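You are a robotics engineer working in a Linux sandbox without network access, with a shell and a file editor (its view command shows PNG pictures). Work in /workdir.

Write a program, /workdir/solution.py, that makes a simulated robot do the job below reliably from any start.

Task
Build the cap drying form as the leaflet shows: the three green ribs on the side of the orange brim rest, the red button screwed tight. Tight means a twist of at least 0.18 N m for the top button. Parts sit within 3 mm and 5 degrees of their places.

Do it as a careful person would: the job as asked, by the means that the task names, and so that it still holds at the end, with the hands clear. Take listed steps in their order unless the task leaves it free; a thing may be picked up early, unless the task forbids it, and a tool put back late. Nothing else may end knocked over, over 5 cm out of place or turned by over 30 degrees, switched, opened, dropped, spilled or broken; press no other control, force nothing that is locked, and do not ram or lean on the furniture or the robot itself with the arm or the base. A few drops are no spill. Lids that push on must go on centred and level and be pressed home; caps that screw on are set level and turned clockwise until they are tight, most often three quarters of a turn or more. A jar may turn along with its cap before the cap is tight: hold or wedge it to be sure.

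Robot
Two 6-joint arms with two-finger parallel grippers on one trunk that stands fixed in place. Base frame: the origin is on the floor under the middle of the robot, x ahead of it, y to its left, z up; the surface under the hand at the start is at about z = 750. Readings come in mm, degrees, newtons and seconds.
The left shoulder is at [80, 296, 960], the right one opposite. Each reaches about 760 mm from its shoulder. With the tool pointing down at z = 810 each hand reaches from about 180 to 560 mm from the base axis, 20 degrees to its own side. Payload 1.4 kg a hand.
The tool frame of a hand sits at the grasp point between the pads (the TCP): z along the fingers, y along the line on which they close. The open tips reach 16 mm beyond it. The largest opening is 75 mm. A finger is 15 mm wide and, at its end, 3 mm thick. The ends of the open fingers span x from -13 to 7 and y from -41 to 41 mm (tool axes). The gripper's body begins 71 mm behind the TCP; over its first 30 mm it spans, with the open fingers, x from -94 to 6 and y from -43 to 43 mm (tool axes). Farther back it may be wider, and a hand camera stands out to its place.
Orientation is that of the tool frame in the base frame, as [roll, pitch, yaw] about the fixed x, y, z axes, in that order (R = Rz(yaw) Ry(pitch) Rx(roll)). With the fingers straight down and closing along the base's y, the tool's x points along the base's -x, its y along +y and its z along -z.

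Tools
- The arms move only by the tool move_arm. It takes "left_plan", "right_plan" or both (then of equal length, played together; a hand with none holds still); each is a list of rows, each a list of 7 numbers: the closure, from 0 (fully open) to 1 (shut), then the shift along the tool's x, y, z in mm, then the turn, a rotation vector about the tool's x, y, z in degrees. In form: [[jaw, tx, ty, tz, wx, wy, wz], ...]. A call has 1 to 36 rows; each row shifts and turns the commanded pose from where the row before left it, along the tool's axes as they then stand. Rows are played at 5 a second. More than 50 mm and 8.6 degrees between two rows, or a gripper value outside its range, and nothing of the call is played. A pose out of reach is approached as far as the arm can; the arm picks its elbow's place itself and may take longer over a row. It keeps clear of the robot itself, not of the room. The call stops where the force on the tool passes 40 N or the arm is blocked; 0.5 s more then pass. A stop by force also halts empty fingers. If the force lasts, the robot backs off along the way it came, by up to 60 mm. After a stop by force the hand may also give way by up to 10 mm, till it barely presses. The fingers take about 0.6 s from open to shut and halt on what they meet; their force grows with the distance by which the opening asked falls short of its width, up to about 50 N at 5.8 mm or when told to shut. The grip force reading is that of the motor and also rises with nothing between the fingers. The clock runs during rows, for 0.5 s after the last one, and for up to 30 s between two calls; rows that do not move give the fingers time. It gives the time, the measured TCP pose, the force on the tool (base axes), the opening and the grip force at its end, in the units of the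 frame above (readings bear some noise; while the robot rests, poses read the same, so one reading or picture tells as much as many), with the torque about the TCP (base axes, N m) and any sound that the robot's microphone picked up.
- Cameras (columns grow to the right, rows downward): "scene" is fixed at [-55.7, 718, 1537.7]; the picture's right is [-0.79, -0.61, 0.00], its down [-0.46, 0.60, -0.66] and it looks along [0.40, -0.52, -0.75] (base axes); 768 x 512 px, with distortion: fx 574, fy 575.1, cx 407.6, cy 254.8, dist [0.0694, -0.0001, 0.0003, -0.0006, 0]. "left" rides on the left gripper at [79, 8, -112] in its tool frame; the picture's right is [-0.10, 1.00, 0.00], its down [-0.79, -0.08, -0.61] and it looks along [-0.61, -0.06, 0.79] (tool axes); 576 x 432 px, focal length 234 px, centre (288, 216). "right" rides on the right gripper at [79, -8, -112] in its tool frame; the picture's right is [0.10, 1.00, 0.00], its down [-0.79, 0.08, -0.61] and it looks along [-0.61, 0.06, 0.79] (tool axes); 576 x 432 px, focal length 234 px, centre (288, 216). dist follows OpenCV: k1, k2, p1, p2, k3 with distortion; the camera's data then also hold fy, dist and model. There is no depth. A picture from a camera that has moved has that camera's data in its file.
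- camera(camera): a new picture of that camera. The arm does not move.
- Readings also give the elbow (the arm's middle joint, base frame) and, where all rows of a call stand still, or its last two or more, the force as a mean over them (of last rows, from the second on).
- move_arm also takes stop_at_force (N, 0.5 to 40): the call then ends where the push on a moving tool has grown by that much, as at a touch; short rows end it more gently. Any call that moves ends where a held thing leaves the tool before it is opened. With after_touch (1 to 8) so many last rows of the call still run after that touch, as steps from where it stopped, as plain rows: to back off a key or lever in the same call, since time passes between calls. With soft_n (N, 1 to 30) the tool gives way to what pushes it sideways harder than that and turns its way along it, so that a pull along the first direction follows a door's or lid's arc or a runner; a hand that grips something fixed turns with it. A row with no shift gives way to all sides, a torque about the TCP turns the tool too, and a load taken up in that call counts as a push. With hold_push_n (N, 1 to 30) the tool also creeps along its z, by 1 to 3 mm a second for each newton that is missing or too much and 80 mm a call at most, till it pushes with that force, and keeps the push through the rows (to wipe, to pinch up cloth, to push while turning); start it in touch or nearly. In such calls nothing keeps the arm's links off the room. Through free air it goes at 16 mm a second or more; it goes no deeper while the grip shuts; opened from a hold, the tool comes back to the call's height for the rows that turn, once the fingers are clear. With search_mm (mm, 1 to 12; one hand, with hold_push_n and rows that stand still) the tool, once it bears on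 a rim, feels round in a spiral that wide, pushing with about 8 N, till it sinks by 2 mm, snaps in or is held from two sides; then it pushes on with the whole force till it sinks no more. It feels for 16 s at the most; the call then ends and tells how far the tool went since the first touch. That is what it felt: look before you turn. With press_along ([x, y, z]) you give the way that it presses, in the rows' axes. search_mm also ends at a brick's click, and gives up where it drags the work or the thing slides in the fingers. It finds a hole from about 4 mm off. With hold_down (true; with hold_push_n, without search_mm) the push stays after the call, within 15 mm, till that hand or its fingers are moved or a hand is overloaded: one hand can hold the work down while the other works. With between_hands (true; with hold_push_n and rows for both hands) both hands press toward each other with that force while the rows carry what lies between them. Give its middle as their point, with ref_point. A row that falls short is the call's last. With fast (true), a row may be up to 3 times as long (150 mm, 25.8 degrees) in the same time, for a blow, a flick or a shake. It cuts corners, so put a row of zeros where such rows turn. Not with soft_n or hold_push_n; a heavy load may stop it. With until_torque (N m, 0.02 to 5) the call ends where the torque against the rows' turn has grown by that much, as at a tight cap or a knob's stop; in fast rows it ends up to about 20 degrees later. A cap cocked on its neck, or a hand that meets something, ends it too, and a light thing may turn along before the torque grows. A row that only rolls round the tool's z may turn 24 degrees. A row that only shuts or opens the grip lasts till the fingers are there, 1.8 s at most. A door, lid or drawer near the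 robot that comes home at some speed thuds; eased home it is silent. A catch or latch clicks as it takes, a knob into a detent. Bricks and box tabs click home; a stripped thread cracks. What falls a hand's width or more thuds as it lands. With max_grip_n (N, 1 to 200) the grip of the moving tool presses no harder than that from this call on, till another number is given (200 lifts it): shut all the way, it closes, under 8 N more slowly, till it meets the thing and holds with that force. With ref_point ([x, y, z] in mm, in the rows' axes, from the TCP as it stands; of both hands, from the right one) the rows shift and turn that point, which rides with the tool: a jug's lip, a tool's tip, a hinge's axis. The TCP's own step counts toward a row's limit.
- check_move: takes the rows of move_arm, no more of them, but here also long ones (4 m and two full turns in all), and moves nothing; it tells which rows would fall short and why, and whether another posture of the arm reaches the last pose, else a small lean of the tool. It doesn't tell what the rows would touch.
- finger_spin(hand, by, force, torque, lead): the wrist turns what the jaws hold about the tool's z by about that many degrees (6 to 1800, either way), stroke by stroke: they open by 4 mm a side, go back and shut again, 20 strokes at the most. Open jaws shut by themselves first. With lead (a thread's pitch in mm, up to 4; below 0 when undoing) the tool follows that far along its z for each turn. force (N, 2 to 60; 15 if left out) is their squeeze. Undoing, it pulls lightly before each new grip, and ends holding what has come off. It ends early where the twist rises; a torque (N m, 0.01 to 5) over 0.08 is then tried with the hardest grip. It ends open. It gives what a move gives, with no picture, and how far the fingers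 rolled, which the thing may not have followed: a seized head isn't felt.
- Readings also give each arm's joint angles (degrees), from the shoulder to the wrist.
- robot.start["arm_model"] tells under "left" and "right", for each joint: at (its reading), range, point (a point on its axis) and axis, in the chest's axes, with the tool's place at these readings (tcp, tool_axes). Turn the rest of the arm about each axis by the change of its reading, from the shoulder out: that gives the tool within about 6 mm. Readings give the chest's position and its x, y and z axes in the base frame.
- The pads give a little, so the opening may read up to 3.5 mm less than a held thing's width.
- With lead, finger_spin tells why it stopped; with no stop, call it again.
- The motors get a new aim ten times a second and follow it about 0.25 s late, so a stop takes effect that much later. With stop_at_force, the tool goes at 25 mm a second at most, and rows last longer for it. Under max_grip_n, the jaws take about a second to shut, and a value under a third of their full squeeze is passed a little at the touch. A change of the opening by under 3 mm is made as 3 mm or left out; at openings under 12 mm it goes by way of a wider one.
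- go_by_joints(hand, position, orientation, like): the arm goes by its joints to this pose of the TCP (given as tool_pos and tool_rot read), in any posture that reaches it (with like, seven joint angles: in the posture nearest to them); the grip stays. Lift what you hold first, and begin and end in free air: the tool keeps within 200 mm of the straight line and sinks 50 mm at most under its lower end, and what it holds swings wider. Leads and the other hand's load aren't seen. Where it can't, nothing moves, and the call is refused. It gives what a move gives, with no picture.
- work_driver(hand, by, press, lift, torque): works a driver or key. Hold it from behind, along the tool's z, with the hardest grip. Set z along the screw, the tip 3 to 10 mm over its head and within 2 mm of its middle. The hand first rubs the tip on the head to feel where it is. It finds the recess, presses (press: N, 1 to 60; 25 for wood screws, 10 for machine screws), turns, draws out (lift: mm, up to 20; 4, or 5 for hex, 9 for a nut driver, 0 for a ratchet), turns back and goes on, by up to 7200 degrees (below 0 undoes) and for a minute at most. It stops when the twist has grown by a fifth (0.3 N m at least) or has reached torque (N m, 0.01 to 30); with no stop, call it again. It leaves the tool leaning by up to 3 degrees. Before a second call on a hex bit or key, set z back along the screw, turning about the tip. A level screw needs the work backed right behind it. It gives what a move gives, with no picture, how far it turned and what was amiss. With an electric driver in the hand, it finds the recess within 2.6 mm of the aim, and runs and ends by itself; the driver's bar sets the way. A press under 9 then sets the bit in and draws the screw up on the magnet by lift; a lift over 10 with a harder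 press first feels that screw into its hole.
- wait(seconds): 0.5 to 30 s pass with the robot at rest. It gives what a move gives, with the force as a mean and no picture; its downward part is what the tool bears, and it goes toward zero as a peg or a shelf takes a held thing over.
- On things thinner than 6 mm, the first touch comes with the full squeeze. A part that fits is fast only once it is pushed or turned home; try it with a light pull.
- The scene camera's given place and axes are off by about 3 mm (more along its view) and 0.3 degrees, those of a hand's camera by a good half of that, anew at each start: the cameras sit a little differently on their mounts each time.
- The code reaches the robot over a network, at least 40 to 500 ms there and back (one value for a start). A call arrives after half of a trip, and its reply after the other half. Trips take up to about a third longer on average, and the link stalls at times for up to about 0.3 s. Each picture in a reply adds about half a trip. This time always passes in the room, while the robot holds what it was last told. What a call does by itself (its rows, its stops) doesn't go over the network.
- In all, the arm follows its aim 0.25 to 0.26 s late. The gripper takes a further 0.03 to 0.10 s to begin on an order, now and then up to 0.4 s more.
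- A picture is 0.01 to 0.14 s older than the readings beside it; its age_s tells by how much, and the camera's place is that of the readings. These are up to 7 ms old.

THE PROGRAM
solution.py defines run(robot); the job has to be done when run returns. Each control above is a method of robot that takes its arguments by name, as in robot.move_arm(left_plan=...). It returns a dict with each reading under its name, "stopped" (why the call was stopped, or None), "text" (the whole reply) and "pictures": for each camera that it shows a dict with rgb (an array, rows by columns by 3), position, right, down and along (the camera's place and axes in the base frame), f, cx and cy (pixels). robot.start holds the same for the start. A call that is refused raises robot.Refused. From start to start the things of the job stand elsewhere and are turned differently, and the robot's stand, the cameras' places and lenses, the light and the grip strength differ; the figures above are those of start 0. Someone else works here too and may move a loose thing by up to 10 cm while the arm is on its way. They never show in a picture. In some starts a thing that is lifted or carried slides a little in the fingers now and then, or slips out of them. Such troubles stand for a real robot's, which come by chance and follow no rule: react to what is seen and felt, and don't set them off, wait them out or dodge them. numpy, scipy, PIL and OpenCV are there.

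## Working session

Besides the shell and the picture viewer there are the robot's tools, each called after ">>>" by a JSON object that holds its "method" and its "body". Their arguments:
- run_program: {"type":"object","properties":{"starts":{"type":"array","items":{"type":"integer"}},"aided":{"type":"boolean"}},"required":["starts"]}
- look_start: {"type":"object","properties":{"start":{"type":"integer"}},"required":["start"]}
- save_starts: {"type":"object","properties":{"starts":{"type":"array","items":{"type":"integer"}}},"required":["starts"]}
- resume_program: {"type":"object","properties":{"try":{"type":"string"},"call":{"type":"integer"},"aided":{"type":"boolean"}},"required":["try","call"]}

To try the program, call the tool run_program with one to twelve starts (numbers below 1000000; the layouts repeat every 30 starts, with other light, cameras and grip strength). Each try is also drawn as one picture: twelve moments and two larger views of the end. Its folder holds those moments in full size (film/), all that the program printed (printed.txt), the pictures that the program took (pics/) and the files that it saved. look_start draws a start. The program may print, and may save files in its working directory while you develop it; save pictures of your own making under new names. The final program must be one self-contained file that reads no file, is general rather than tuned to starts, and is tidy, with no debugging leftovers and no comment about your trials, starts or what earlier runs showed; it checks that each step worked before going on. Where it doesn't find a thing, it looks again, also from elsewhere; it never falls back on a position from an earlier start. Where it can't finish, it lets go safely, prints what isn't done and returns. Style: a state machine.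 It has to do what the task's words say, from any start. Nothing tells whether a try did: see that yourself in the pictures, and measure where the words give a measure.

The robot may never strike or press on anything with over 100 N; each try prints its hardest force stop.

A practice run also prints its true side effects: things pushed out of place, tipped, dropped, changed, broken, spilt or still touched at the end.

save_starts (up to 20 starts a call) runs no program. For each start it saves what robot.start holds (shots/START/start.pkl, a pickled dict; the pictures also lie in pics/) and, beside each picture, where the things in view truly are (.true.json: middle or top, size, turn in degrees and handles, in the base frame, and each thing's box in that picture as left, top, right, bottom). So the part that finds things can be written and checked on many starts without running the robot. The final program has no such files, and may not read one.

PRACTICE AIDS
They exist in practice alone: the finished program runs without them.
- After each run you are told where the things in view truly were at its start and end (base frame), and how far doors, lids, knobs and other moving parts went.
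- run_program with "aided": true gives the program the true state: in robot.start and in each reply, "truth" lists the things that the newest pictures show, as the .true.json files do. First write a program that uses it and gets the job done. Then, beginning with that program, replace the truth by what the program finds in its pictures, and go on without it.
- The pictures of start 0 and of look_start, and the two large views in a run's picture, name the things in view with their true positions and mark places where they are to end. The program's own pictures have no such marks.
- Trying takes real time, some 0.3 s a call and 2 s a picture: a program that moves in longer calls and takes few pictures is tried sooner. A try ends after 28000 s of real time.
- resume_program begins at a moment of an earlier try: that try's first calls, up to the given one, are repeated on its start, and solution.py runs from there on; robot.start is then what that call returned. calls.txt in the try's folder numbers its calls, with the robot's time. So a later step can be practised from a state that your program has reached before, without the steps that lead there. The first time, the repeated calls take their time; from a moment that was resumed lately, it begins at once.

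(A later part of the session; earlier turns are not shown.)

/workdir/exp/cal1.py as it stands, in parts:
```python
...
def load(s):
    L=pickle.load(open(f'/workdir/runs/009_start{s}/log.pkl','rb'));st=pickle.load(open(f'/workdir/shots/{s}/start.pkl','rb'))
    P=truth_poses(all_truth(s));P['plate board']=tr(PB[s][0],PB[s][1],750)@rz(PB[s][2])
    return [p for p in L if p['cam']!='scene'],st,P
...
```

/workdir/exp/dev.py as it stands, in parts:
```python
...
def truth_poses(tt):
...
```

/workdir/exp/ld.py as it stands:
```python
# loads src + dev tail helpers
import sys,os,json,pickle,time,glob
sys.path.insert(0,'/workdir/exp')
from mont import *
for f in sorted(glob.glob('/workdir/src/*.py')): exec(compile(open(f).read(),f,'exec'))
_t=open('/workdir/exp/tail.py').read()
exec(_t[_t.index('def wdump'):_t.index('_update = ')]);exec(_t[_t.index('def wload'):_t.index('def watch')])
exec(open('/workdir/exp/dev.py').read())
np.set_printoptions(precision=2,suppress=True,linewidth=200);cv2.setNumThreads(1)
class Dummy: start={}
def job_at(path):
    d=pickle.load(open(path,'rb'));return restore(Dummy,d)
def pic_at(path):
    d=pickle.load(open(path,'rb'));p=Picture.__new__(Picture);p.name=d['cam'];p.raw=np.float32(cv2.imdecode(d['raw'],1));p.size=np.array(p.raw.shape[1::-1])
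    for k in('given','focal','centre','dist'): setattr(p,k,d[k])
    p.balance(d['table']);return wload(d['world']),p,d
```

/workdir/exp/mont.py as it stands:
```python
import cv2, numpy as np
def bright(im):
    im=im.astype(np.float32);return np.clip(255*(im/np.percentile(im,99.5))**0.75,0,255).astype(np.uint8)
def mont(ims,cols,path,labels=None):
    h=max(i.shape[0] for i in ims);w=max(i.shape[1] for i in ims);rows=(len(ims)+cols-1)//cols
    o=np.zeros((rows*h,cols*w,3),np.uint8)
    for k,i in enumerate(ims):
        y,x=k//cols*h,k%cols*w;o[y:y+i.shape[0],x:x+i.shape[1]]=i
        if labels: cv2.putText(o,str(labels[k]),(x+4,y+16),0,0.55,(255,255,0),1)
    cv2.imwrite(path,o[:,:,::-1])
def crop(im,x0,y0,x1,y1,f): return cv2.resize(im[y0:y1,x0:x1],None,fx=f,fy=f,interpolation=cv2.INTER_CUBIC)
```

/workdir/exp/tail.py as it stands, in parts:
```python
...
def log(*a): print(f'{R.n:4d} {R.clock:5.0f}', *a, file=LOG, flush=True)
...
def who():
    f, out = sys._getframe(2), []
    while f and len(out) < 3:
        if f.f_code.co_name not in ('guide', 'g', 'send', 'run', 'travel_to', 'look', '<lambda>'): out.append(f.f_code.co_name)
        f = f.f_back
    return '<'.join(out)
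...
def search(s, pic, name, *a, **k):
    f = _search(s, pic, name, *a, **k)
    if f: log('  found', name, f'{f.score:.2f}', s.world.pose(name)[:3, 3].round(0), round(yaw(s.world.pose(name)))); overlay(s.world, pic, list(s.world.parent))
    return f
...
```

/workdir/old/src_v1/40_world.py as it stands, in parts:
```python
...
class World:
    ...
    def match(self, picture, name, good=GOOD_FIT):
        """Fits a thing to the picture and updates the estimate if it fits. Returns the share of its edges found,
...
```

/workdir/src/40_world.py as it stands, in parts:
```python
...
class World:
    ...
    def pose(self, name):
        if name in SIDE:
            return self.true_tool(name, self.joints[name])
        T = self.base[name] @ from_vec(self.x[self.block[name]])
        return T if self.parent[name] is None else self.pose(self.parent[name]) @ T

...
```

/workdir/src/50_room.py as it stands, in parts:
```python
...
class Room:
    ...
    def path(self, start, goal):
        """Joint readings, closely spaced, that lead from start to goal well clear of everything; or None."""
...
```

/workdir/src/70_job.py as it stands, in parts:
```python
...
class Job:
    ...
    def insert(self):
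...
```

```bash
cd /workdir; cat > exp/lg.py <<'E'
import sys,re
run,a,b=sys.argv[1],int(sys.argv[2]),int(sys.argv[3]);pat=sys.argv[4] if len(sys.argv)>4 else ''
import glob
for l in open(glob.glob(f'/workdir/runs/*{run}/log.txt')[0]):
    m=re.match(r'\s*(\d+)\s+(\d+) (.*)',l)
    if not m:
        if not pat: print(l.rstrip()[:150])
        continue
    if a<=int(m[1])<=b and re.search(pat,l):
        t=re.sub(r'\s+',' ',m[3]);t=re.sub(r'<(run|[a-z_]*exec|<module>|main|_[a-z_]*)\b\S*','',t).replace('[ ','[').replace(' ]',']')
        t=re.sub(r'tcp\[(-?\d+)\. (-?\d+)\. (-?\d+)\.\]',r'@\1,\2,\3',t)
        if 'L' not in sys.argv[5:]: t=re.sub(r' lag\[[^\]]*\]','',t)
        t=re.sub(r'-?\d+\.\d\d+(?=[ \]])',lambda x:f'{float(x[0]):.1f}',t) if 'L' not in sys.argv[5:] and 'see' not in t else t
        print(m[1],t[:230])
E
python3 exp/lg.py 011_start0 0 100
```

```text
0 === STATE begin cpu1
1 l begin<<module> n1 @303,241,1064 F[0.1 0.5 -1.4] w74.9 
2  TEXT go_by_joints None 
3 r begin<<module> n1 @264,-47,1045 F[1.4 2.2 1.5] w74.9 
4  TEXT go_by_joints None 
5 l travel<park<begin n8 @248,427,1050 F[2.1 -0.7 1.4] w74.9 
6 r travel<park<begin n15 @247,-431,1050 F[0.6 -0.5 0.9] w74.9 
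6 === STATE survey cpu1
7 r travel<survey<<module> n16 @370,-97,1035 F[-1. 0. -0.8] w74.9 
8 see r survey<<module> 
8  found board 0.7 [465. 41. 750.] -88
8  found foot 0.8 [436. 267. 750.] 0
8  found brim 0.8 [324. 457. 758.] 89
8  found sleeve 0.8 [530. 5. 758.] 0
8  found collar 0.9 [567. 65. 758.] 0
8  found button 0.9 [471. -48. 758.] 0
9 r travel<survey<<module> n6 @391,-15,1049 F[-1. -2. -1.1] w74.9 
10 see r survey<<module> foot:0.78/1.2/156 brim:0.80/0.6/92 sleeve:0.94/0.5/48 collar:0.93/0.5/31 button:0.95/0.5/24 
11 r travel<park<survey n20 @245,-426,1049 F[0.7 0.3 0.5] w74.9 
12 l travel<survey<<module> n10 @384,216,1033 F[-1.9 0.1 -1.1] w74.9 
13 see l survey<<module> foot:0.78/1.7/173 brim:- sleeve:0.98/1.0/30 collar:0.99/0.2/26 button:0.62/0.3/21 
13  found board 0.8 [423. 37. 750.] -89
13  found plate 0.9 [493. 506. 758.] -1
13  found disc 0.9 [479. 110. 758.] 0
14 l travel<survey<<module> n15 @385,392,1001 F[1. 0. 0.5] w74.9 
15 see l survey<<module> board:- foot:0.83/1.9/205 plate:0.85/1.5/292 brim:0.89/0.8/73 sleeve:- disc:0.95/0.3/69 collar:0.99/1.0/42 button:- 
16 l travel<survey<<module> n6 @490,319,1001 F[-3.8 0.2 -0.5] w74.9 
17 see l survey<<module> board:- foot:0.68/0.6/121 plate:0.87/0.7/251 brim:- sleeve:0.97/2.1/64 disc:0.94/0.7/76 collar:0.98/0.5/44 button:- 
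18 l travel<survey<<module> n17 @338,96,1003 F[2.5 -1.2 0.6] w74.9 
19 see l survey<<module> board:0.77/2.3/475 foot:0.60/2.0/141 plate:- brim:- sleeve:0.98/0.2/36 disc:0.88/0.5/36 collar:0.98/0.2/22 button:- 
19 === STATE place_foot cpu10
20 l jaws<place_foot<<module> n2 @338,97,1001 F[1.2 -0.4 0.8] w55.1 
21 l travel<place_foot<<module> n12 @397,266,967 F[0.8 -0.9 1.2] w55.1 
22 see l read_post<place_foot<<module> foot:0.80/1.7/215 
23 l travel<place_foot<<module> n6 @404,259,959 F[-1.1 0.6 -1.1] w55.1 
24 see l place_foot<<module> foot:0.84/1.0/218 
25 l slide<place_foot<<module> n5 @417,259,940 F[-1.1 -0.5 0.4] w55.1 
26 see l place_foot<<module> foot:0.83/0.6/225 
27 l slide<place_foot<<module> n4 @431,264,918 F[1.5 -1.2 1.2] w55.1 
28 see l place_foot<<module> foot:0.85/1.2/203 
29 l jaws<place_foot<<module> n2 @431,264,917 F[-1.9 -0.3 2.5] w11.9 
30 l place_foot<<module> n17 @371,265,919 F[-4.2 -3.3 7.9] w11.9 
31 l place_foot<<module> n1 @370,263,919 F[2.3 -2.1 -1.2] w11.9 
32 see l place_foot<<module> foot:0.82/2.4/159 
33 l jaws<place_foot<<module> n2 @370,263,918 F[0.5 -0.3 0.6] w44.9 
34 l slide<withdraw<place_foot n7 @328,269,954 F[0. -1. -0.2] w44.9 
35 see l place_foot<<module> foot:0.85/2.2/223 
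35 === STATE plan cpu12
35 === STATE pick sleeve left tilt54 lift74 slotNone cost12.3 cpu13
36 l jaws<pick<<module> n2 @328,269,955 F[0. -1.6 -0.9] w57.8 
37 l travel<pick<<module> n34 @527,8,836 F[0.5 0.2 0.9] w57.8 
38 see l pick<<module> sleeve:0.96/1.7/82 
39 l slide<pick<<module> n3 @526,7,814 F[-1.7 0.8 0.3] w57.8 
40 see l pick<<module> sleeve:0.91/1.1/79 
41 l slide<pick<<module> n4 @525,4,796 F[0.7 0.3 0.1] w57.8 
42 see l pick<<module> sleeve:0.96/1.0/69 
43 l nudge<creep<pick n2 @525,6,793 F[0. 0.1 0.8] w57.8 
44 see l pick<<module> sleeve:0.96/0.8/69 
45 l jaws<pick<<module> n2 @525,6,793 F[-0.1 0.1 2.8] w26.1 
46 l slide<pick<<module> n5 @523,8,817 F[0.2 0.6 -1.8] w26.1 rel[-113.9 -278.0 15.8 0.4 0.0 -52.9] 
46 === STATE carry sleeve left tilt54 lift74 slotNone cost12.3 cpu14
47 l travel<carry<<module> n35 @367,262,1034 F[1.7 -0.2 0.6] w26.1 rel[0.2 -0.2 232.8 -0.3 -0.4 -0.2] 
48 see l carry<<module> foot:0.79/0.8/63 sleeve:0.94/0.5/46 rel[0.38 -0.64 233.64 -0.77 -0.57 -0.02] doubt 1.38
48 === STATE align sleeve left tilt54 lift74 slotNone cost12.3 cpu14
50 r travel<observe<align n40 @377,202,995 F[-1.1 -2.6 0.] w74.9 rel[0.3 -0.0 232.7 -0.7 -0.5 0.1] 
51 see r align<<module> foot:0.80/2.0/98 sleeve:0.91/2.3/59 rel[0.56 -0.55 232.87 -0.42 -0.48 0.14] doubt 0.42
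52 l slide<hover<align n4 @366,263,1015 F[-1. 0. 0.] w26.1 rel[-0.2 1.4 213.0 0.5 0.7 0.2] 
53 see l hover<align<<module> sleeve:0.89/0.3/46 foot:0.87/1.5/77 rel[0.53 1.83 213.03 0.5 0.63 0.36] doubt 0.53
54 see r hover<align<<module> sleeve:0.85/0.9/60 foot:0.77/1.4/99 rel[0.5 1.88 213.29 0.51 0.58 0.36] doubt 0.28
55 l nudge<hover<align n2 @366,263,1021 F[1. -0.4 0.9] w26.1 rel[-0.4 1.3 218.7 -0.4 -0.0 -0.3] 
56 see l hover<align<<module> sleeve:0.94/0.4/46 foot:0.86/2.2/76 rel[0.02 1.53 218.67 -0.41 -0.06 -0.12] doubt 0.34
57 see r hover<align<<module> sleeve:0.88/0.5/60 foot:0.81/0.6/98 rel[0.03 1.5 218.68 -0.4 -0.08 -0.11] doubt 0.25
58 l slide<hover<align n4 @367,262,997 F[0.1 0.4 0.8] w26.1 rel[-0.4 0.0 195.1 0.4 0.3 0.1] 
59 see l hover<align<<module> sleeve:0.88/0.3/46 foot:0.94/0.8/69 rel[-0.6 -0.05 195.13 0.3 0.37 0.15] doubt 0.54
60 see r hover<align<<module> sleeve:0.86/1.8/56 foot:0.78/0.5/81 rel[-0.77 0.29 194.34 0.31 0.35 0.11] doubt 0.24
61 l nudge<hover<align n2 @366,262,1000 F[1.6 -0.3 0.] w26.1 rel[-0.9 0.2 197.6 -0.4 -0.4 0.0] 
62 see l hover<align<<module> sleeve:0.86/0.2/46 foot:0.86/0.6/69 rel[-1.07 0.17 197.56 -0.45 -0.31 0.04] doubt 0.32
63 see r hover<align<<module> sleeve:0.76/1.6/56 foot:0.79/0.2/82 rel[-0.93 -0.08 197.64 -0.42 -0.31 0.04] doubt 0.22
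64 l nudge<hover<align n2 @367,263,996 F[-0.5 0.2 0.2] w26.1 rel[0.9 0.9 193.7 0.5 -0.5 0.3] 
65 see l hover<align<<module> sleeve:0.91/0.2/46 foot:0.91/0.4/69 rel[0.93 0.95 193.72 0.43 -0.42 0.42] doubt 0.29
66 see r hover<align<<module> sleeve:0.78/2.0/56 foot:0.79/0.1/81 rel[0.93 0.94 194.23 0.44 -0.43 0.42] doubt 0.21
67 l nudge<hover<align n2 @366,261,999 F[0.2 -0.6 0.3] w26.1 rel[-1.9 -0.6 197.2 -0.3 -0.2 -0.4] 
68 see l hover<align<<module> sleeve:0.85/0.2/46 foot:0.92/2.0/68 rel[-1.22 -0.27 197.19 -0.27 -0.26 -0.3] doubt 0.30
69 see r hover<align<<module> sleeve:0.82/0.8/57 foot:0.77/0.2/84 rel[-1.22 -0.27 197.35 -0.27 -0.28 -0.31] doubt 0.20
69 === STATE insert sleeve left tilt54 lift74 slotNone cost12.3 cpu16
70 l slide<insert<<module> n5 @367,261,985 F[0.1 -0.1 0.3] w26.1 rel[-1.0 0.3 182.6 0.5 -0.4 -0.5] 
70 === STATE lower sleeve left tilt54 lift74 slotNone cost12.3 cpu16
72 r travel<park<lower n38 @247,-430,1048 F[1.1 0. 1.5] w74.9 rel[-1.0 0.2 182.2 0.5 -0.4 -0.5] 
73 l slide<lower<<module> n5 @367,262,956 F[0.8 0. 0.5] w26.1 rel[-0.4 0.2 154.1 0.5 0.1 -0.] 
74 l slide<lower<<module> n4 @367,262,928 F[-0.8 0.1 0.8] w26.1 rel[-0.6 0.4 126.1 0.8 0.3 0.0] 
75 l slide<lower<<module> n4 @367,262,900 F[-0.4 -0.2 1.] w26.1 rel[-0.8 1.2 98.3 0.8 0.4 -0.] 
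76 l slide<lower<<module> n4 @367,262,874 F[-0.4 -1. 1.3] w26.1 rel[-0.9 0.8 71.8 0.5 0.3 -0.0] 
76 === STATE release sleeve left tilt54 lift74 slotNone cost12.3 cpu16
77 l jaws<release<<module> n2 @367,262,874 F[-1.3 0.1 0.9] w44.2 rel[-0.5 0.5 71.8 0.3 0.2 0.0] 
78 l slide<withdraw<release n5 @326,268,888 F[1.9 -1.2 -0.1] w44.2 
79 see l release<<module> foot:0.86/1.3/161 sleeve:0.91/0.4/77 
79 === STATE plan sleeve left tilt54 lift74 slotNone cost12.3 cpu17
79 === STATE pick brim left tilt48 lift45 slotNone cost10.9 cpu17
80 l jaws<pick<<module> n2 @326,269,888 F[0.4 -0.2 1.] w59.1 
81 l travel<pick<<module> n36 @320,447,817 F[0.3 0.5 1.4] w59.1 
82 see l pick<<module> brim:0.76/2.2/141 
83 l slide<pick<<module> n4 @319,448,799 F[0.9 0.7 0.6] w59.1 
84 see l pick<<module> brim:0.75/1.1/119 
85 l slide<pick<<module> n4 @320,447,780 F[-0.5 0.4 0.8] w59.1 
86 see l pick<<module> brim:0.80/2.1/105 
87 l nudge<creep<pick n1 @319,447,779 F[0.2 -0.3 0.6] w59.1 
88 see l pick<<module> brim:0.58/1.6/106 
89 l jaws<pick<<module> n2 @318,446,778 F[-0.6 0.3 1.7] w29.4 
90 l slide<pick<<module> n5 @318,446,807 F[0.5 -0.1 -2.6] w29.4 rel[-77.5 181.0 -28.7 -0.1 -0.6 95.8] 
90 === STATE carry brim left tilt48 lift45 slotNone cost10.9 cpu17
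91 l travel<carry<<module> n27 @363,263,1013 F[1.5 -0.2 1.1] w29.4 rel[-3.2 0.4 177.1 0.2 0.4 0.2] 
92 see l carry<<module> foot:0.84/0.5/97 brim:0.71/1.2/71 rel[-3.33 0.43 175.88 0.11 0.11 0.12] doubt 1.09
92 === STATE align brim left tilt48 lift45 slotNone cost10.9 cpu18
93 r travel<observe<align n30 @349,156,1049 F[-2.6 -2.8 -1.4] w74.9 rel[-3.6 0.1 175.5 0.1 0.1 0.1] 
94 see r align<<module> foot:0.80/0.9/74 brim:0.82/2.6/133 rel[-3.56 0.07 175.64 0.41 0.62 -0.07] doubt 0.40
95 l slide<hover<align n3 @366,261,1001 F[-0.7 -0.5 -0.2] w29.4 rel[-0.2 -1.2 163.7 -0.3 0.9 0.1] 
96 see l hover<align<<module> brim:0.73/0.5/71 foot:0.90/1.4/98 rel[-0.17 -0.58 163.68 -0.23 0.89 0.2] doubt 0.49
97 see r hover<align<<module> brim:0.77/2.2/134 foot:0.77/1.3/74 rel[-0.44 -0.56 164.36 -0.19 0.91 0.16] doubt 0.30
98 l nudge<hover<align n2 @365,262,1005 F[0.4 -0.6 -0.5] w29.4 rel[-0.9 -0.1 167.8 -0.0 0.1 -0.1] 
99 see l hover<align<<module> brim:0.72/0.4/71 foot:0.84/0.3/100 rel[-0.94 -0.12 167.77 -0.11 0.05 -0.1] doubt 0.35
100 see r hover<align<<module> brim:0.81/1.6/134 foot:0.78/0.2/75 rel[-0.82 -0.14 167.55 -0.09 0.07 -0.13] doubt 0.27
```

```bash
cd /workdir; sed -i "s/and len(out) < 3:/and len(out) < 2:/" exp/tail.py; python3 exp/lg.py 011_start0 110 210 'insert|lower|release|TEXT' L | cut -c1-200; echo; python3 exp/lg.py 011_start0 0 210 'nudge|slide<hover' L | cut -c1-200 | sed 's/F\[[^]]*\]//; s/<hover<align//; s/<align//'
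```

```text
112 === STATE insert brim left tilt48 lift45 slotNone cost10.9 cpu20
113 l slide<insert<<module> n4 @368,261,980 lag[0.27 1.22 1.46 -1.14 -0.16 0.37] F[-4.5 -0.3 6.3] w29.4 rel[2.26 -1.98 142.85 -0.58 -0.78 -0.49] 
114 l insert<<module> n12 @367,264,971 lag[-0.03 0.58 -0.62 -0.3 0.27 0.25] F[-2.6 0.4 -0.9] w29.4 rel[0.61 1.64 133.57 0.06 0.12 0.54] 
114 === STATE lower brim left tilt48 lift45 slotNone cost10.9 cpu20
115 r travel<park<lower n29 @247,-430,1049 lag[-0.5 -0.25 0.17 1.09 0.38 0.25] F[1. -0.9 1.7] w74.9 rel[0.63 1.55 133. 0.05 0.26 0.51] 
116 l slide<lower<<module> n5 @366,262,943 lag[0.21 0.45 0.3 -0.33 -0.59 -0.28] F[1.1 -0.5 -0.1] w29.4 rel[-0.09 -0.2 105.71 0.13 0.21 -0.07] 
117 l slide<lower<<module> n5 @366,262,916 lag[-0.17 0.17 0.65 -0.65 -0.56 -0.12] F[0.4 -0.1 0.5] w29.0 rel[0. -0.17 78.56 0.23 0.49 -0.2] 
118 l slide<lower<<module> n5 @366,263,889 lag[-0.14 0.36 0.49 -0.39 -0.17 0.31] F[-0.1 -0.5 1.6] w29.0 rel[0.12 -0.08 51.96 -0.25 0.21 -0.] 
119 l slide<lower<<module> n2 @366,261,881 lag[0.02 0.33 0.66 -0.67 0.26 -0.45] F[-0.4 0.4 0.3] w29.0 rel[0.04 -1.03 43.88 0.08 0.37 -0.08] 
119 === STATE release brim left tilt48 lift45 slotNone cost10.9 cpu20
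120 l jaws<release<<module> n2 @367,262,881 lag[0.11 0.37 0.28 0.17 0.35 -0.44] F[0.2 0.3 0.6] w45.2 rel[0.98 -0.86 43.9 0.03 -0.13 -0.07] 
121 l slide<withdraw<release n6 @331,268,902 lag[-0.22 -0.64 0.57 2.11 0.21 -0.33] F[1.5 -0.2 -0.4] w45.2 
122 see l release<<module> foot:0.85/1.1/147 brim:0.66/4.0/129 
155 === STATE insert collar left tilt54 lift23 slotNone cost8.9 cpu23
156 l slide<insert<<module> n5 @368,261,967 lag[-0.07 0.56 0.47 -0.58 0.17 -0.34] F[-0.9 0.4 0.8] w30.7 rel[-0.74 -0.68 112.07 0.21 -0.26 -0.22] 
156 === STATE lower collar left tilt54 lift23 slotNone cost8.9 cpu23
157 r travel<park<lower n35 @245,-431,1050 lag[-0.3 -0.35 0.54 0.29 0.19 0.35] F[0.4 -0.3 -1.] w74.9 rel[-0.67 -0.58 111.62 0.27 -0.28 -0.2] 
158 l slide<lower<<module> n5 @368,261,939 lag[-0.38 0.33 0.39 -0.36 -0.6 0.51] F[-0.4 0.2 0.9] w30.7 rel[-0.66 -0.99 84.39 0.39 0.11 -0.32] 
159 l slide<lower<<module> n4 @368,262,912 lag[-0.42 0.43 0.34 -0.4 -0.49 0.19] F[-0.1 -0.8 1.] w30.7 rel[-0.66 -0.17 57.24 0.13 0.31 0.02] 
160 l slide<lower<<module> n5 @367,262,884 lag[-0.39 0.19 0.34 -0.29 -0.47 -0.17] F[0.2 -0.1 1.] w30.7 rel[-0.61 0.32 29.22 0.42 0.24 -0.18] 
161 l slide<lower<<module> n2 @368,262,876 lag[-0.58 0.14 0.61 -0.57 -0.71 0.14] F[-0.7 -0.5 0.7] w30.7 rel[-0.09 0.22 20.87 0.3 0.43 0.24] 
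161 === STATE release collar left tilt54 lift23 slotNone cost8.9 cpu23
162 l jaws<release<<module> n2 @368,262,875 lag[-0.52 0.09 0.13 0.28 -0.65 0.15] F[0. -0.9 0.9] w47.5 rel[-0.27 0.14 20.05 0.08 0.19 0.19] 
163 l slide<withdraw<release n6 @335,265,906 lag[-0.25 -0.83 -0.12 1.11 -0.16 0.4] F[0.4 -0.7 -0.9] w47.5 
164 see l release<<module> foot:0.86/1.0/132 collar:0.89/1.8/50 
197 === STATE insert plate left tilt48 lift0 slotNone cost7.0 cpu26
198 l slide<insert<<module> n4 @367,263,980 lag[-0.18 0.62 0.33 -0.36 -0.38 -0.2] F[-0.2 -0.3 -0.3] w29.7 rel[0.03 0.39 96. -0.09 -0.31 -0.78] 
198 === STATE lower plate left tilt48 lift0 slotNone cost7.0 cpu26
199 r travel<park<lower n29 @248,-430,1051 lag[-0.78 -0.31 0.47 0.91 -0.03 -0.16] F[1.9 -0.8 1.4] w74.9 rel[-0.05 0.46 95.54 -0.13 -0.27 -0.74] 
200 l slide<lower<<module> n5 @368,263,954 lag[0.39 0.69 0.42 -0.37 0.91 0.47] F[-0.3 0.6 -0.7] w29.7 rel[0.62 0.51 70.27 -0.23 -0.07 -0.05] 
201 l slide<lower<<module> n4 @368,262,929 lag[0.25 0.52 0.55 -0.49 0.38 0.22] F[-0.2 0.7 -2.4] w29.7 rel[0.57 -0.24 44.74 -0.05 0.11 0.09] 
202 l slide<lower<<module> n5 @367,262,902 lag[0.33 0.26 0.71 -0.64 -0.25 -0.15] F[-1.1 0.1 -0.1] w29.7 rel[0.38 -0.89 18.49 -0.01 0.37 -0.38] 
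203 l slide<lower<<module> n4 @368,263,884 lag[-0.25 0.49 0.74 -0.62 0.21 0.22] F[-1.5 0.7 1.7] w29.7 rel[1.02 0.41 0.15 0.07 0.08 0.23] 
203 === STATE release plate left tilt48 lift0 slotNone cost7.0 cpu27
204 l jaws<release<<module> n2 @371,262,886 lag[-0.15 0.45 0.72 0.44 0.3 0.23] F[-0.1 0.7 -0.3] w45.5 rel[4.9 0.32 2.67 0.02 -0.92 0.19] 
205 l slide<withdraw<release n5 @379,263,942 lag[-0.27 0. -0.3 2.58 0. 0.29] F[0. 0.2 -1.4] w45.5 
206 see l release<<module> foot:0.75/0.6/83 plate:0.83/2.6/280 

43 l nudge<creep<pick n2 @525,6,793 lag[0.3 0.68 0.4 0.62 0.51 0.39]  w57.8 
52 l slide n4 @366,263,1015 lag[0.05 0.42 0.19 -0.69 -0.14 0.2]  w26.1 rel[-0.16 1.43 212.96 0.5 0.67 0.17] 
55 l nudge n2 @366,263,1021 lag[-0.13 -0.33 0.39 -0.88 -0.55 -0.32]  w26.1 rel[-0.39 1.27 218.74 -0.42 -0.03 -0.28] 
58 l slide n4 @367,262,997 lag[-0.02 0.38 0.52 -0.68 0.27 0.2]  w26.1 rel[-0.41 0.01 195.13 0.39 0.26 0.11] 
61 l nudge n2 @366,262,1000 lag[-0.1 -0.27 0.13 -0.34 0.11 -0.59]  w26.1 rel[-0.95 0.22 197.55 -0.4 -0.37 0.01] 
64 l nudge n2 @367,263,996 lag[-0.15 0.3 0.02 -0.33 0.11 -0.21]  w26.1 rel[0.94 0.93 193.72 0.47 -0.46 0.33] 
67 l nudge n2 @366,261,999 lag[0.12 -0.77 0.11 -0.42 0.11 -0.12]  w26.1 rel[-1.86 -0.64 197.18 -0.27 -0.24 -0.43] 
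87 l nudge<creep<pick n1 @319,447,779 lag[0.19 0.61 0.45 -0.69 0.34 -0.42]  w59.1 
95 l slide n3 @366,261,1001 lag[-0.24 -0. 0.64 -0.88 -0.53 -0.02]  w29.4 rel[-0.17 -1.18 163.66 -0.26 0.9 0.12] 
98 l nudge n2 @365,262,1005 lag[-0.11 -0.44 0.35 -0.56 -0.29 -0.42]  w29.4 rel[-0.93 -0.13 167.79 -0.04 0.05 -0.12] 
101 l slide n5 @366,263,983 lag[0.17 0.38 0.59 -0.82 0.49 0.27]  w29.4 rel[-0.38 0.34 145.3 -0.1 0.49 0.16] 
104 l nudge n2 @367,263,985 lag[0.36 -0.47 0.14 -0.02 0.37 0.31]  w29.4 rel[1.1 0.55 148.13 -0.12 -0.48 0.24] 
107 l nudge n2 @366,263,986 lag[0.14 -0.33 0.06 0.77 -0.56 -0.42]  w29.4 rel[0.43 0.06 148.77 -0.14 -0.62 -0.1] 
110 l nudge n2 @366,262,982 lag[0.1 0.47 0.02 0.53 -0.26 0.5]  w29.4 rel[0.31 -0.9 145.08 -0.36 0.1 -0.26] 
130 l nudge<creep<pick n2 @561,67,775 lag[-0.24 0.74 0.27 -0.23 -0.28 -0.19]  w62.0 
138 l slide n3 @368,262,996 lag[-0.18 0.16 0.24 -0.3 -0.2 -0.4]  w30.7 rel[0.3 -0.31 141.28 0.23 0.57 -0.05] 
141 l nudge n2 @368,262,999 lag[-0.14 -0.8 0.26 -0.36 -0.04 0.62]  w30.7 rel[-0.16 0.16 144.42 -0.31 0.12 -0.12] 
144 l slide n4 @368,263,978 lag[0.38 0.43 0.36 -0.53 0.69 0.15]  w30.7 rel[0.36 0.73 122.82 0.04 0.52 0.27] 
147 l nudge n2 @367,261,983 lag[0.02 -0.12 0.28 -0.37 -0.52 -0.44]  w30.7 rel[-1.27 -1.02 128.08 -0.62 -0.38 -0.48] 
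150 l nudge n2 @368,262,978 lag[0.03 0.47 0.19 -0.21 0.45 -0.35]  w30.7 rel[-0.03 0.03 123.23 0.13 0.12 -0.15] 
153 l nudge n2 @368,262,981 lag[-0.04 -0.63 0.25 -0.29 0.24 -0.45]  w30.7 rel[-0. 0.24 125.96 -0.09 -0.34 -0.07] 
172 l nudge<creep<pick n2 @485,511,788 lag[-0.31 0.79 0.45 0.49 -0.56 -0.23]  w59.7 
180 l slide n3 @366,261,1008 lag[-0.29 0.22 0.28 -0.84 -0.4 -0.17]  w29.7 rel[-1.46 -1.31 124.34 0.08 1.03 -0.41] 
183 l nudge n2 @366,263,1014 lag[-0.25 -0.28 -0.02 -0.23 0.38 0.23]  w29.7 rel[-0.44 0.4 129.74 0.18 -0.54 0.42] 
186 l slide n4 @367,263,989 lag[-0.27 0.34 0.12 -0.27 -0.46 -0.27]  w29.7 rel[-0.08 0.54 105.28 0.04 0.5 0.02] 
189 l nudge n2 @366,263,995 lag[-0.17 -0.24 0.24 -0.4 -0.27 0.06]  w29.7 rel[-0.42 -0.17 111.35 -0.6 -0.71 0.46] 
192 l nudge n2 @367,262,990 lag[-0.05 0.44 -0. -0.2 -0.11 -0.39]  w29.7 rel[-0.47 -0.68 105.84 -0.52 0.15 -0.32] 
195 l nudge n2 @367,263,992 lag[-0.04 -0.73 -0.54 -0.19 -0.23 -0.34]  w29.7 rel[-0.32 -0.21 108.36 -0.07 -0.35 -0.78] 
```

```bash
cd /workdir; python3 exp/lg.py 011_start13 7 30 ; python3 exp/lg.py 011_start1 7 30 'see|found'
```

```text
7 r travel<survey<<module> n15 @370,-101,1034 F[-1.5 -1.6 -2.1] w75.1 
8 see r survey<<module> 
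8  found board 0.8 [459. 35. 750.] -90
8  found brim 0.8 [328. 464. 758.] 90
8  found sleeve 0.9 [514. 77. 758.] 0
8  found disc 0.9 [565. 6. 758.] 0
8  found collar 0.9 [604. 61. 758.] 0
9 r travel<survey<<module> n5 @390,-18,1047 F[-0.5 -0.2 0.5] w75.1 
10 see r survey<<module> board:0.85/1.0/502 brim:0.80/0.8/90 sleeve:0.84/0.3/41 disc:0.86/0.9/44 collar:0.96/0.4/28 
10  found foot 0.9 [534. 248. 750.] 0
11 r travel<park<survey n20 @249,-430,1051 F[0.6 -1. 0.3] w75.1 
12 l travel<survey<<module> n12 @404,210,999 F[-1. 0.9 -0.6] w75.1 
13 see l survey<<module> board:0.74/1.9/512 foot:0.86/2.9/158 brim:- sleeve:0.83/0.6/32 disc:0.84/0.7/35 collar:0.89/0.6/26 
13  found plate 0.8 [519. 518. 758.] 7
13  found button 0.8 [494. -4. 758.] 0
14 l travel<survey<<module> n7 @384,395,1002 F[-1.4 -0.7 -1.] w75.1 
15 see l survey<<module> board:0.00/0.7/12 foot:0.83/2.1/212 plate:0.77/1.1/260 brim:0.84/1.7/99 sleeve:0.95/0.4/46 disc:- collar:0.91/0.8/39 button:- 
16 l travel<survey<<module> n5 @493,317,1002 F[-5.1 -0.1 -2.9] w75.1 
17 see l survey<<module> board:0.70/1.7/72 foot:0.06/1.2/203 plate:0.79/1.8/300 brim:- sleeve:0.91/3.1/61 disc:0.87/1.4/51 collar:0.92/0.7/39 button:0.89/1.0/18 
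17 === STATE place_foot cpu7
18 l jaws<place_foot<<module> n2 @495,316,1003 F[-2.5 0.9 -1.8] w55.1 
19 l travel<place_foot<<module> n14 @489,244,953 F[0.3 0.7 1.1] w55.1 
20 see l read_post<place_foot<<module> foot:0.09/2.2/217 
21 l travel<place_foot<<module> n3 @495,243,943 F[-2. 0.5 -0.4] w55.1 
22 see l place_foot<<module> foot:0.10/0.7/226 
23 l slide<place_foot<<module> n4 @511,242,926 F[-2.3 0.2 -0.6] w55.1 
24 see l place_foot<<module> foot:0.12/2.0/216 
25 l slide<place_foot<<module> n4 @530,244,910 F[-1.6 0.3 0.] w55.1 
26 see l place_foot<<module> foot:0.12/0.9/188 
27 l nudge<creep<place_foot n1 @533,242,910 F[0.1 -0.1 0.6] w55.1 
28 l jaws<place_foot<<module> n2 @534,242,910 F[-0.5 0.1 -0.5] w0.0 
28 TROUBLE the post is not in the jaws
28 Traceback (most recent call last):
  File "solution.py", line 1890, in run
    try: J.run(getattr(J, FIRST or (d['state'] if RESUME else 'begin')))
         ~~~~~^^^^^^^^^^^^^^^^^^^^^^^^^^^^^^^^^^^^^^^^^^^^^^^^^^^^^^^^^^
  File "solution.py", line 1548, in run
    state = state()
  File "solution.py", line 1877, in g
    try: return f()
                ~^^
  File "solution.py", line 1646, in place_foot
    raise Trouble('the post is not in the jaws')
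<run_path>.Trouble: the post is not in the jaws

28 END
8 see r survey<<module> 
8  found foot 0.8 [495. 66. 750.] 0
8  found brim 0.8 [354. 234. 758.] 90
8  found sleeve 1.0 [596. -182. 758.] 0
8  found collar 1.0 [541. -255. 758.] 0
8  found button 0.9 [603. -258. 758.] 0
10 see r survey<<module> foot:0.82/1.4/192 brim:0.83/2.0/118 sleeve:0.92/1.8/45 collar:- button:- 
13 see l survey<<module> foot:0.67/0.7/143 brim:0.86/3.4/17 sleeve:0.26/0.8/32 collar:0.26/0.8/25 button:0.27/0.3/16 
13  found board 0.8 [470. -163. 750.] -89
13  found plate 0.9 [506. 293. 758.] 93
13  found disc 0.9 [510. -83. 758.] 0
15 see l survey<<module> board:- foot:0.85/2.0/64 plate:0.90/1.1/321 brim:0.87/2.1/51 sleeve:- disc:- collar:- button:- 
17 see l survey<<module> board:- foot:0.67/1.0/108 plate:0.93/1.1/306 brim:- sleeve:- disc:- collar:- button:- 
19 see l survey<<module> board:0.78/2.3/301 foot:0.78/1.9/188 plate:0.87/1.7/244 brim:- sleeve:0.28/0.2/29 disc:0.88/0.4/33 collar:- button:0.20/0.1/12 
22 see r survey<<module> board:0.91/4.6/51 foot:0.78/3.4/237 plate:0.68/4.6/190 brim:- sleeve:0.32/1.1/58 disc:0.81/1.6/49 collar:0.41/0.3/16 button:0.26/1.1/37 
24 see r survey<<module> board:0.80/3.0/584 foot:0.79/1.8/74 plate:0.80/0.9/189 brim:0.85/1.3/101 sleeve:0.42/1.6/33 disc:- collar:0.35/0.4/29 button:- 
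27 see l survey<<module> board:- foot:- plate:0.90/1.7/311 brim:0.91/1.9/27 sleeve:- disc:- collar:- button:- 
29 see l survey<<module> board:0.80/1.2/81 foot:0.51/1.6/202 plate:0.97/0.8/76 brim:- sleeve:0.40/2.7/45 disc:0.95/0.8/63 collar:0.31/0.5/39 button:0.28/0.2/19 
29 TROUBLE not found: collar, button
```

```bash
cd /workdir; cat > exp/mo.py <<'E'
import sys,glob,cv2;sys.path.insert(0,'/workdir/exp')
from mont import *
# mo.py run scale x0,y0,x1,y1|- cols calls...
run,f,box,cols=sys.argv[1],float(sys.argv[2]),sys.argv[3],int(sys.argv[4]);d=glob.glob(f'/workdir/runs/*{run}')[0];ims=[]
for c in sys.argv[5:]:
    im=cv2.imread(f'{d}/ov/{int(c):04d}.jpg')[:,:,::-1]
    if box!='-': x0,y0,x1,y1=map(int,box.split(','));im=im[2*y0:2*y1,2*x0:2*x1]
    ims.append(cv2.resize(im,None,fx=f/2,fy=f/2,interpolation=cv2.INTER_AREA))
mont(ims,cols,'/workdir/v/m.png',sys.argv[5:])
E
python3 exp/mo.py 011_start1 1.25 0,0,576,300 2 8 10 13 22
```

```text
(no output)
```

View /workdir/v/m.png

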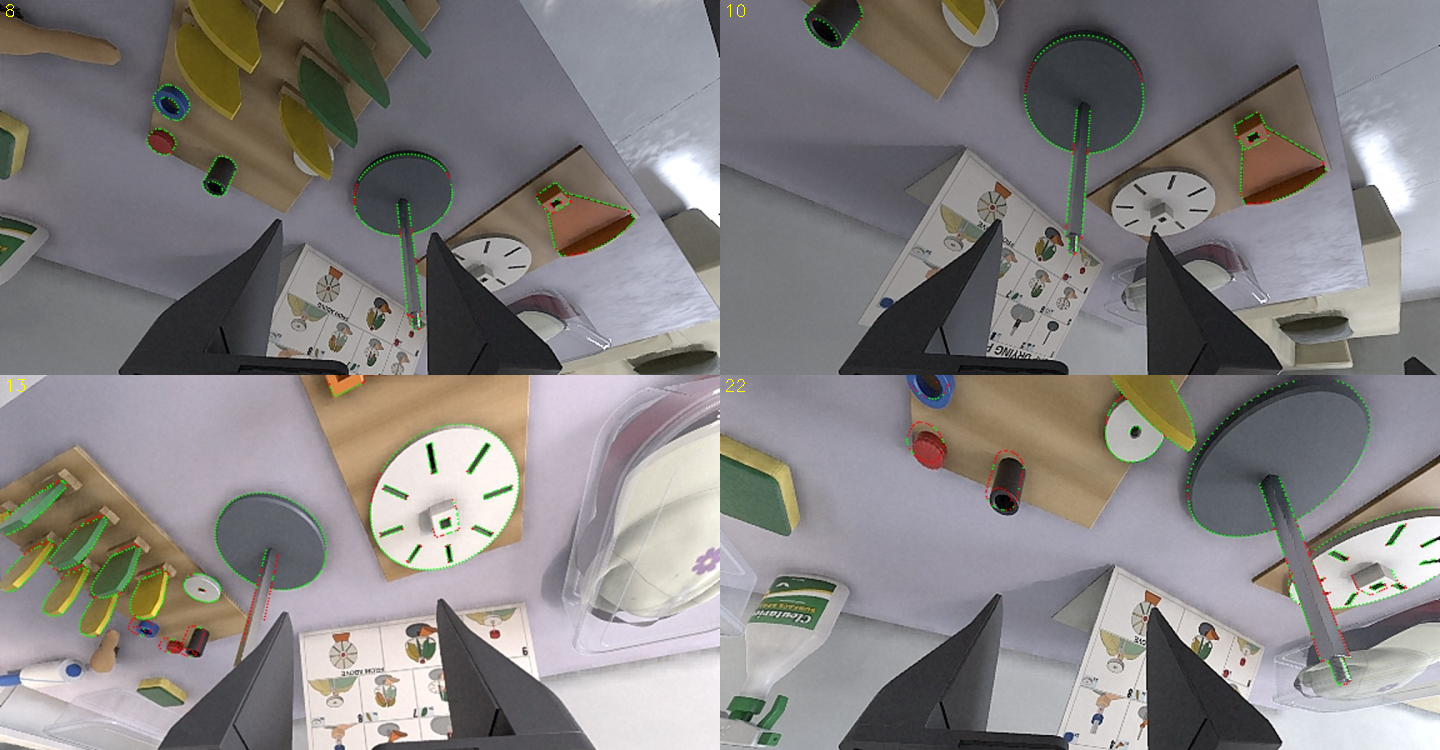

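```bash
cd /workdir; cat >> exp/ld.py <<'E'
def all_truth(s):
    out=[]
    for c in ('scene','left','right'):
        for t in json.load(open(f'/workdir/shots/{s%30}/pics/000_{c}.true.json'))['things']:
            if not any(u['name']==t['name'] and np.linalg.norm(np.subtract(u['centre'],t['centre']))<3 for u in out): out.append(t)
    return out
E
cat > /tmp/a.py <<'E'
exec(open('/workdir/exp/ld.py').read())
P=truth_poses(all_truth(1))
for f in sorted(glob.glob('/workdir/runs/011_start1/w/*')):
    w,p,d=pic_at(f);sd=np.sqrt(np.diag(w.P))
    print(f[-8:-4],p.name[0],'R',w.x[w.block['right arm']][:10].round(1),'L',w.x[w.block['left arm']][:6].round(1),' '.join(f"{n[:3]}{(w.pose(n)[:2,3]-P[n][:2,3]).round()}/{sd[w.block[n]][0]:.0f}" for n in('foot','sleeve','board','brim') if n in w.parent))
    if f[-8:-4] in('0010','0013'): print('   sd',sd[w.block['right arm']].round(1),sd[w.block['right drift']],w.x[w.block['right drift']],w.x[w.block['right mount']],w.x[w.block['foot']])
E
python3 /tmp/a.py
```

```text
0008 r R [ 0.   0.   0.   0.   0.   0.   0.4  0.   0.  -1.3] L [0. 0. 0. 0. 0. 0.] 
0010 r R [-0.   0.1  0.   0.9 -0.5  1.6  0.4 -0.   0.  -0.6] L [0. 0. 0. 0. 0. 0.] foo[15.  5.]/8 sle[ 3. -6.]/5 bri[16. 11.]/4
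   sd [0.7 0.5 0.5 0.8 0.6 2.  0.3 1.8 1.8 1.8 0.1] [0.7  0.7  0.7  0.22 0.22 0.22] [-0.01  0.01 -0.04 -0.    0.01  0.  ] [ 0.04  0.29 -0.48  0.    0.    0.01] [-1.9  -5.75 -0.31 -0.22 -0.05  0.  ]
0013 l R [-0.6  0.2  0.1  0.9 -0.9 -0.5  0.4  0.1  0.  -0.6] L [0. 0. 0. 0. 0. 0.] foo[13.  8.]/5 sle[7. 0.]/4 bri[10. 10.]/3
   sd [0.6 0.4 0.5 0.7 0.4 0.6 0.3 1.8 1.8 1.6 0.1] [0.7  0.7  0.7  0.22 0.22 0.22] [-0.  0. -0.  0.  0. -0.] [-0.04  0.49 -0.31  0.02  0.02  0.02] [-4.19 -3.32 -0.35 -0.29 -0.02  0.  ]
0015 l R [-0.   0.1 -0.   1.3 -0.8 -0.5  0.5 -0.3 -1.  -1.1] L [ 0.   0.   0.1  0.4 -0.2 -0.4] foo[7. 4.]/3 sle[ 4. -2.]/3 boa[10.  6.]/2 bri[2. 3.]/2
0017 l R [ 0.1  0.1 -0.   1.3 -0.8 -0.5  0.5 -0.4 -0.8 -1.3] L [-0.1 -0.   0.1  0.8 -0.4 -0.5] foo[6. 5.]/2 sle[ 3. -1.]/3 boa[9. 6.]/2 bri[1. 4.]/2
0019 l R [ 0.1  0.  -0.1  1.4 -0.8 -0.4  0.5 -0.5 -0.9 -1.3] L [-0.3 -0.1  0.1  0.9 -0.5 -0.8] foo[5. 4.]/2 sle[ 2. -2.]/3 boa[8. 5.]/2 bri[1. 3.]/2
0022 r R [ 0.1 -0.  -0.1  1.5 -0.8 -0.3  0.5 -0.8 -0.9 -1.4] L [-0.5 -0.3  0.   1.4 -0.6 -1.1] foo[4. 4.]/2 sle[ 1. -2.]/3 boa[7. 5.]/2 bri[0. 3.]/2
0024 r R [ 0.6 -0.1 -0.5  2.6 -0.6  0.5  0.2 -0.2 -0.2  0.8] L [ 0.1 -0.3  0.   1.4 -0.7 -1.4] foo[-0.  2.]/2 sle[-6. -4.]/2 boa[-0.  3.]/2 bri[-1.  3.]/2
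0027 l R [ 0.2 -0.1 -0.6  2.7 -0.8  0.1  0.3  0.   0.1  0.2] L [ 0.  -0.2  0.   1.4 -0.7 -1.4] foo[-1.  2.]/2 sle[-6. -4.]/2 boa[-0.  2.]/2 bri[-1.  3.]/2
0029 l R [ 0.2 -0.1 -0.6  2.7 -0.8  0.1  0.3 -0.   0.   0.2] L [ 0.1 -0.1 -0.   1.4 -0.8 -1.3] foo[-1.  2.]/2 sle[-7. -4.]/2 boa[-1.  2.]/2 bri[-2.  3.]/2
```

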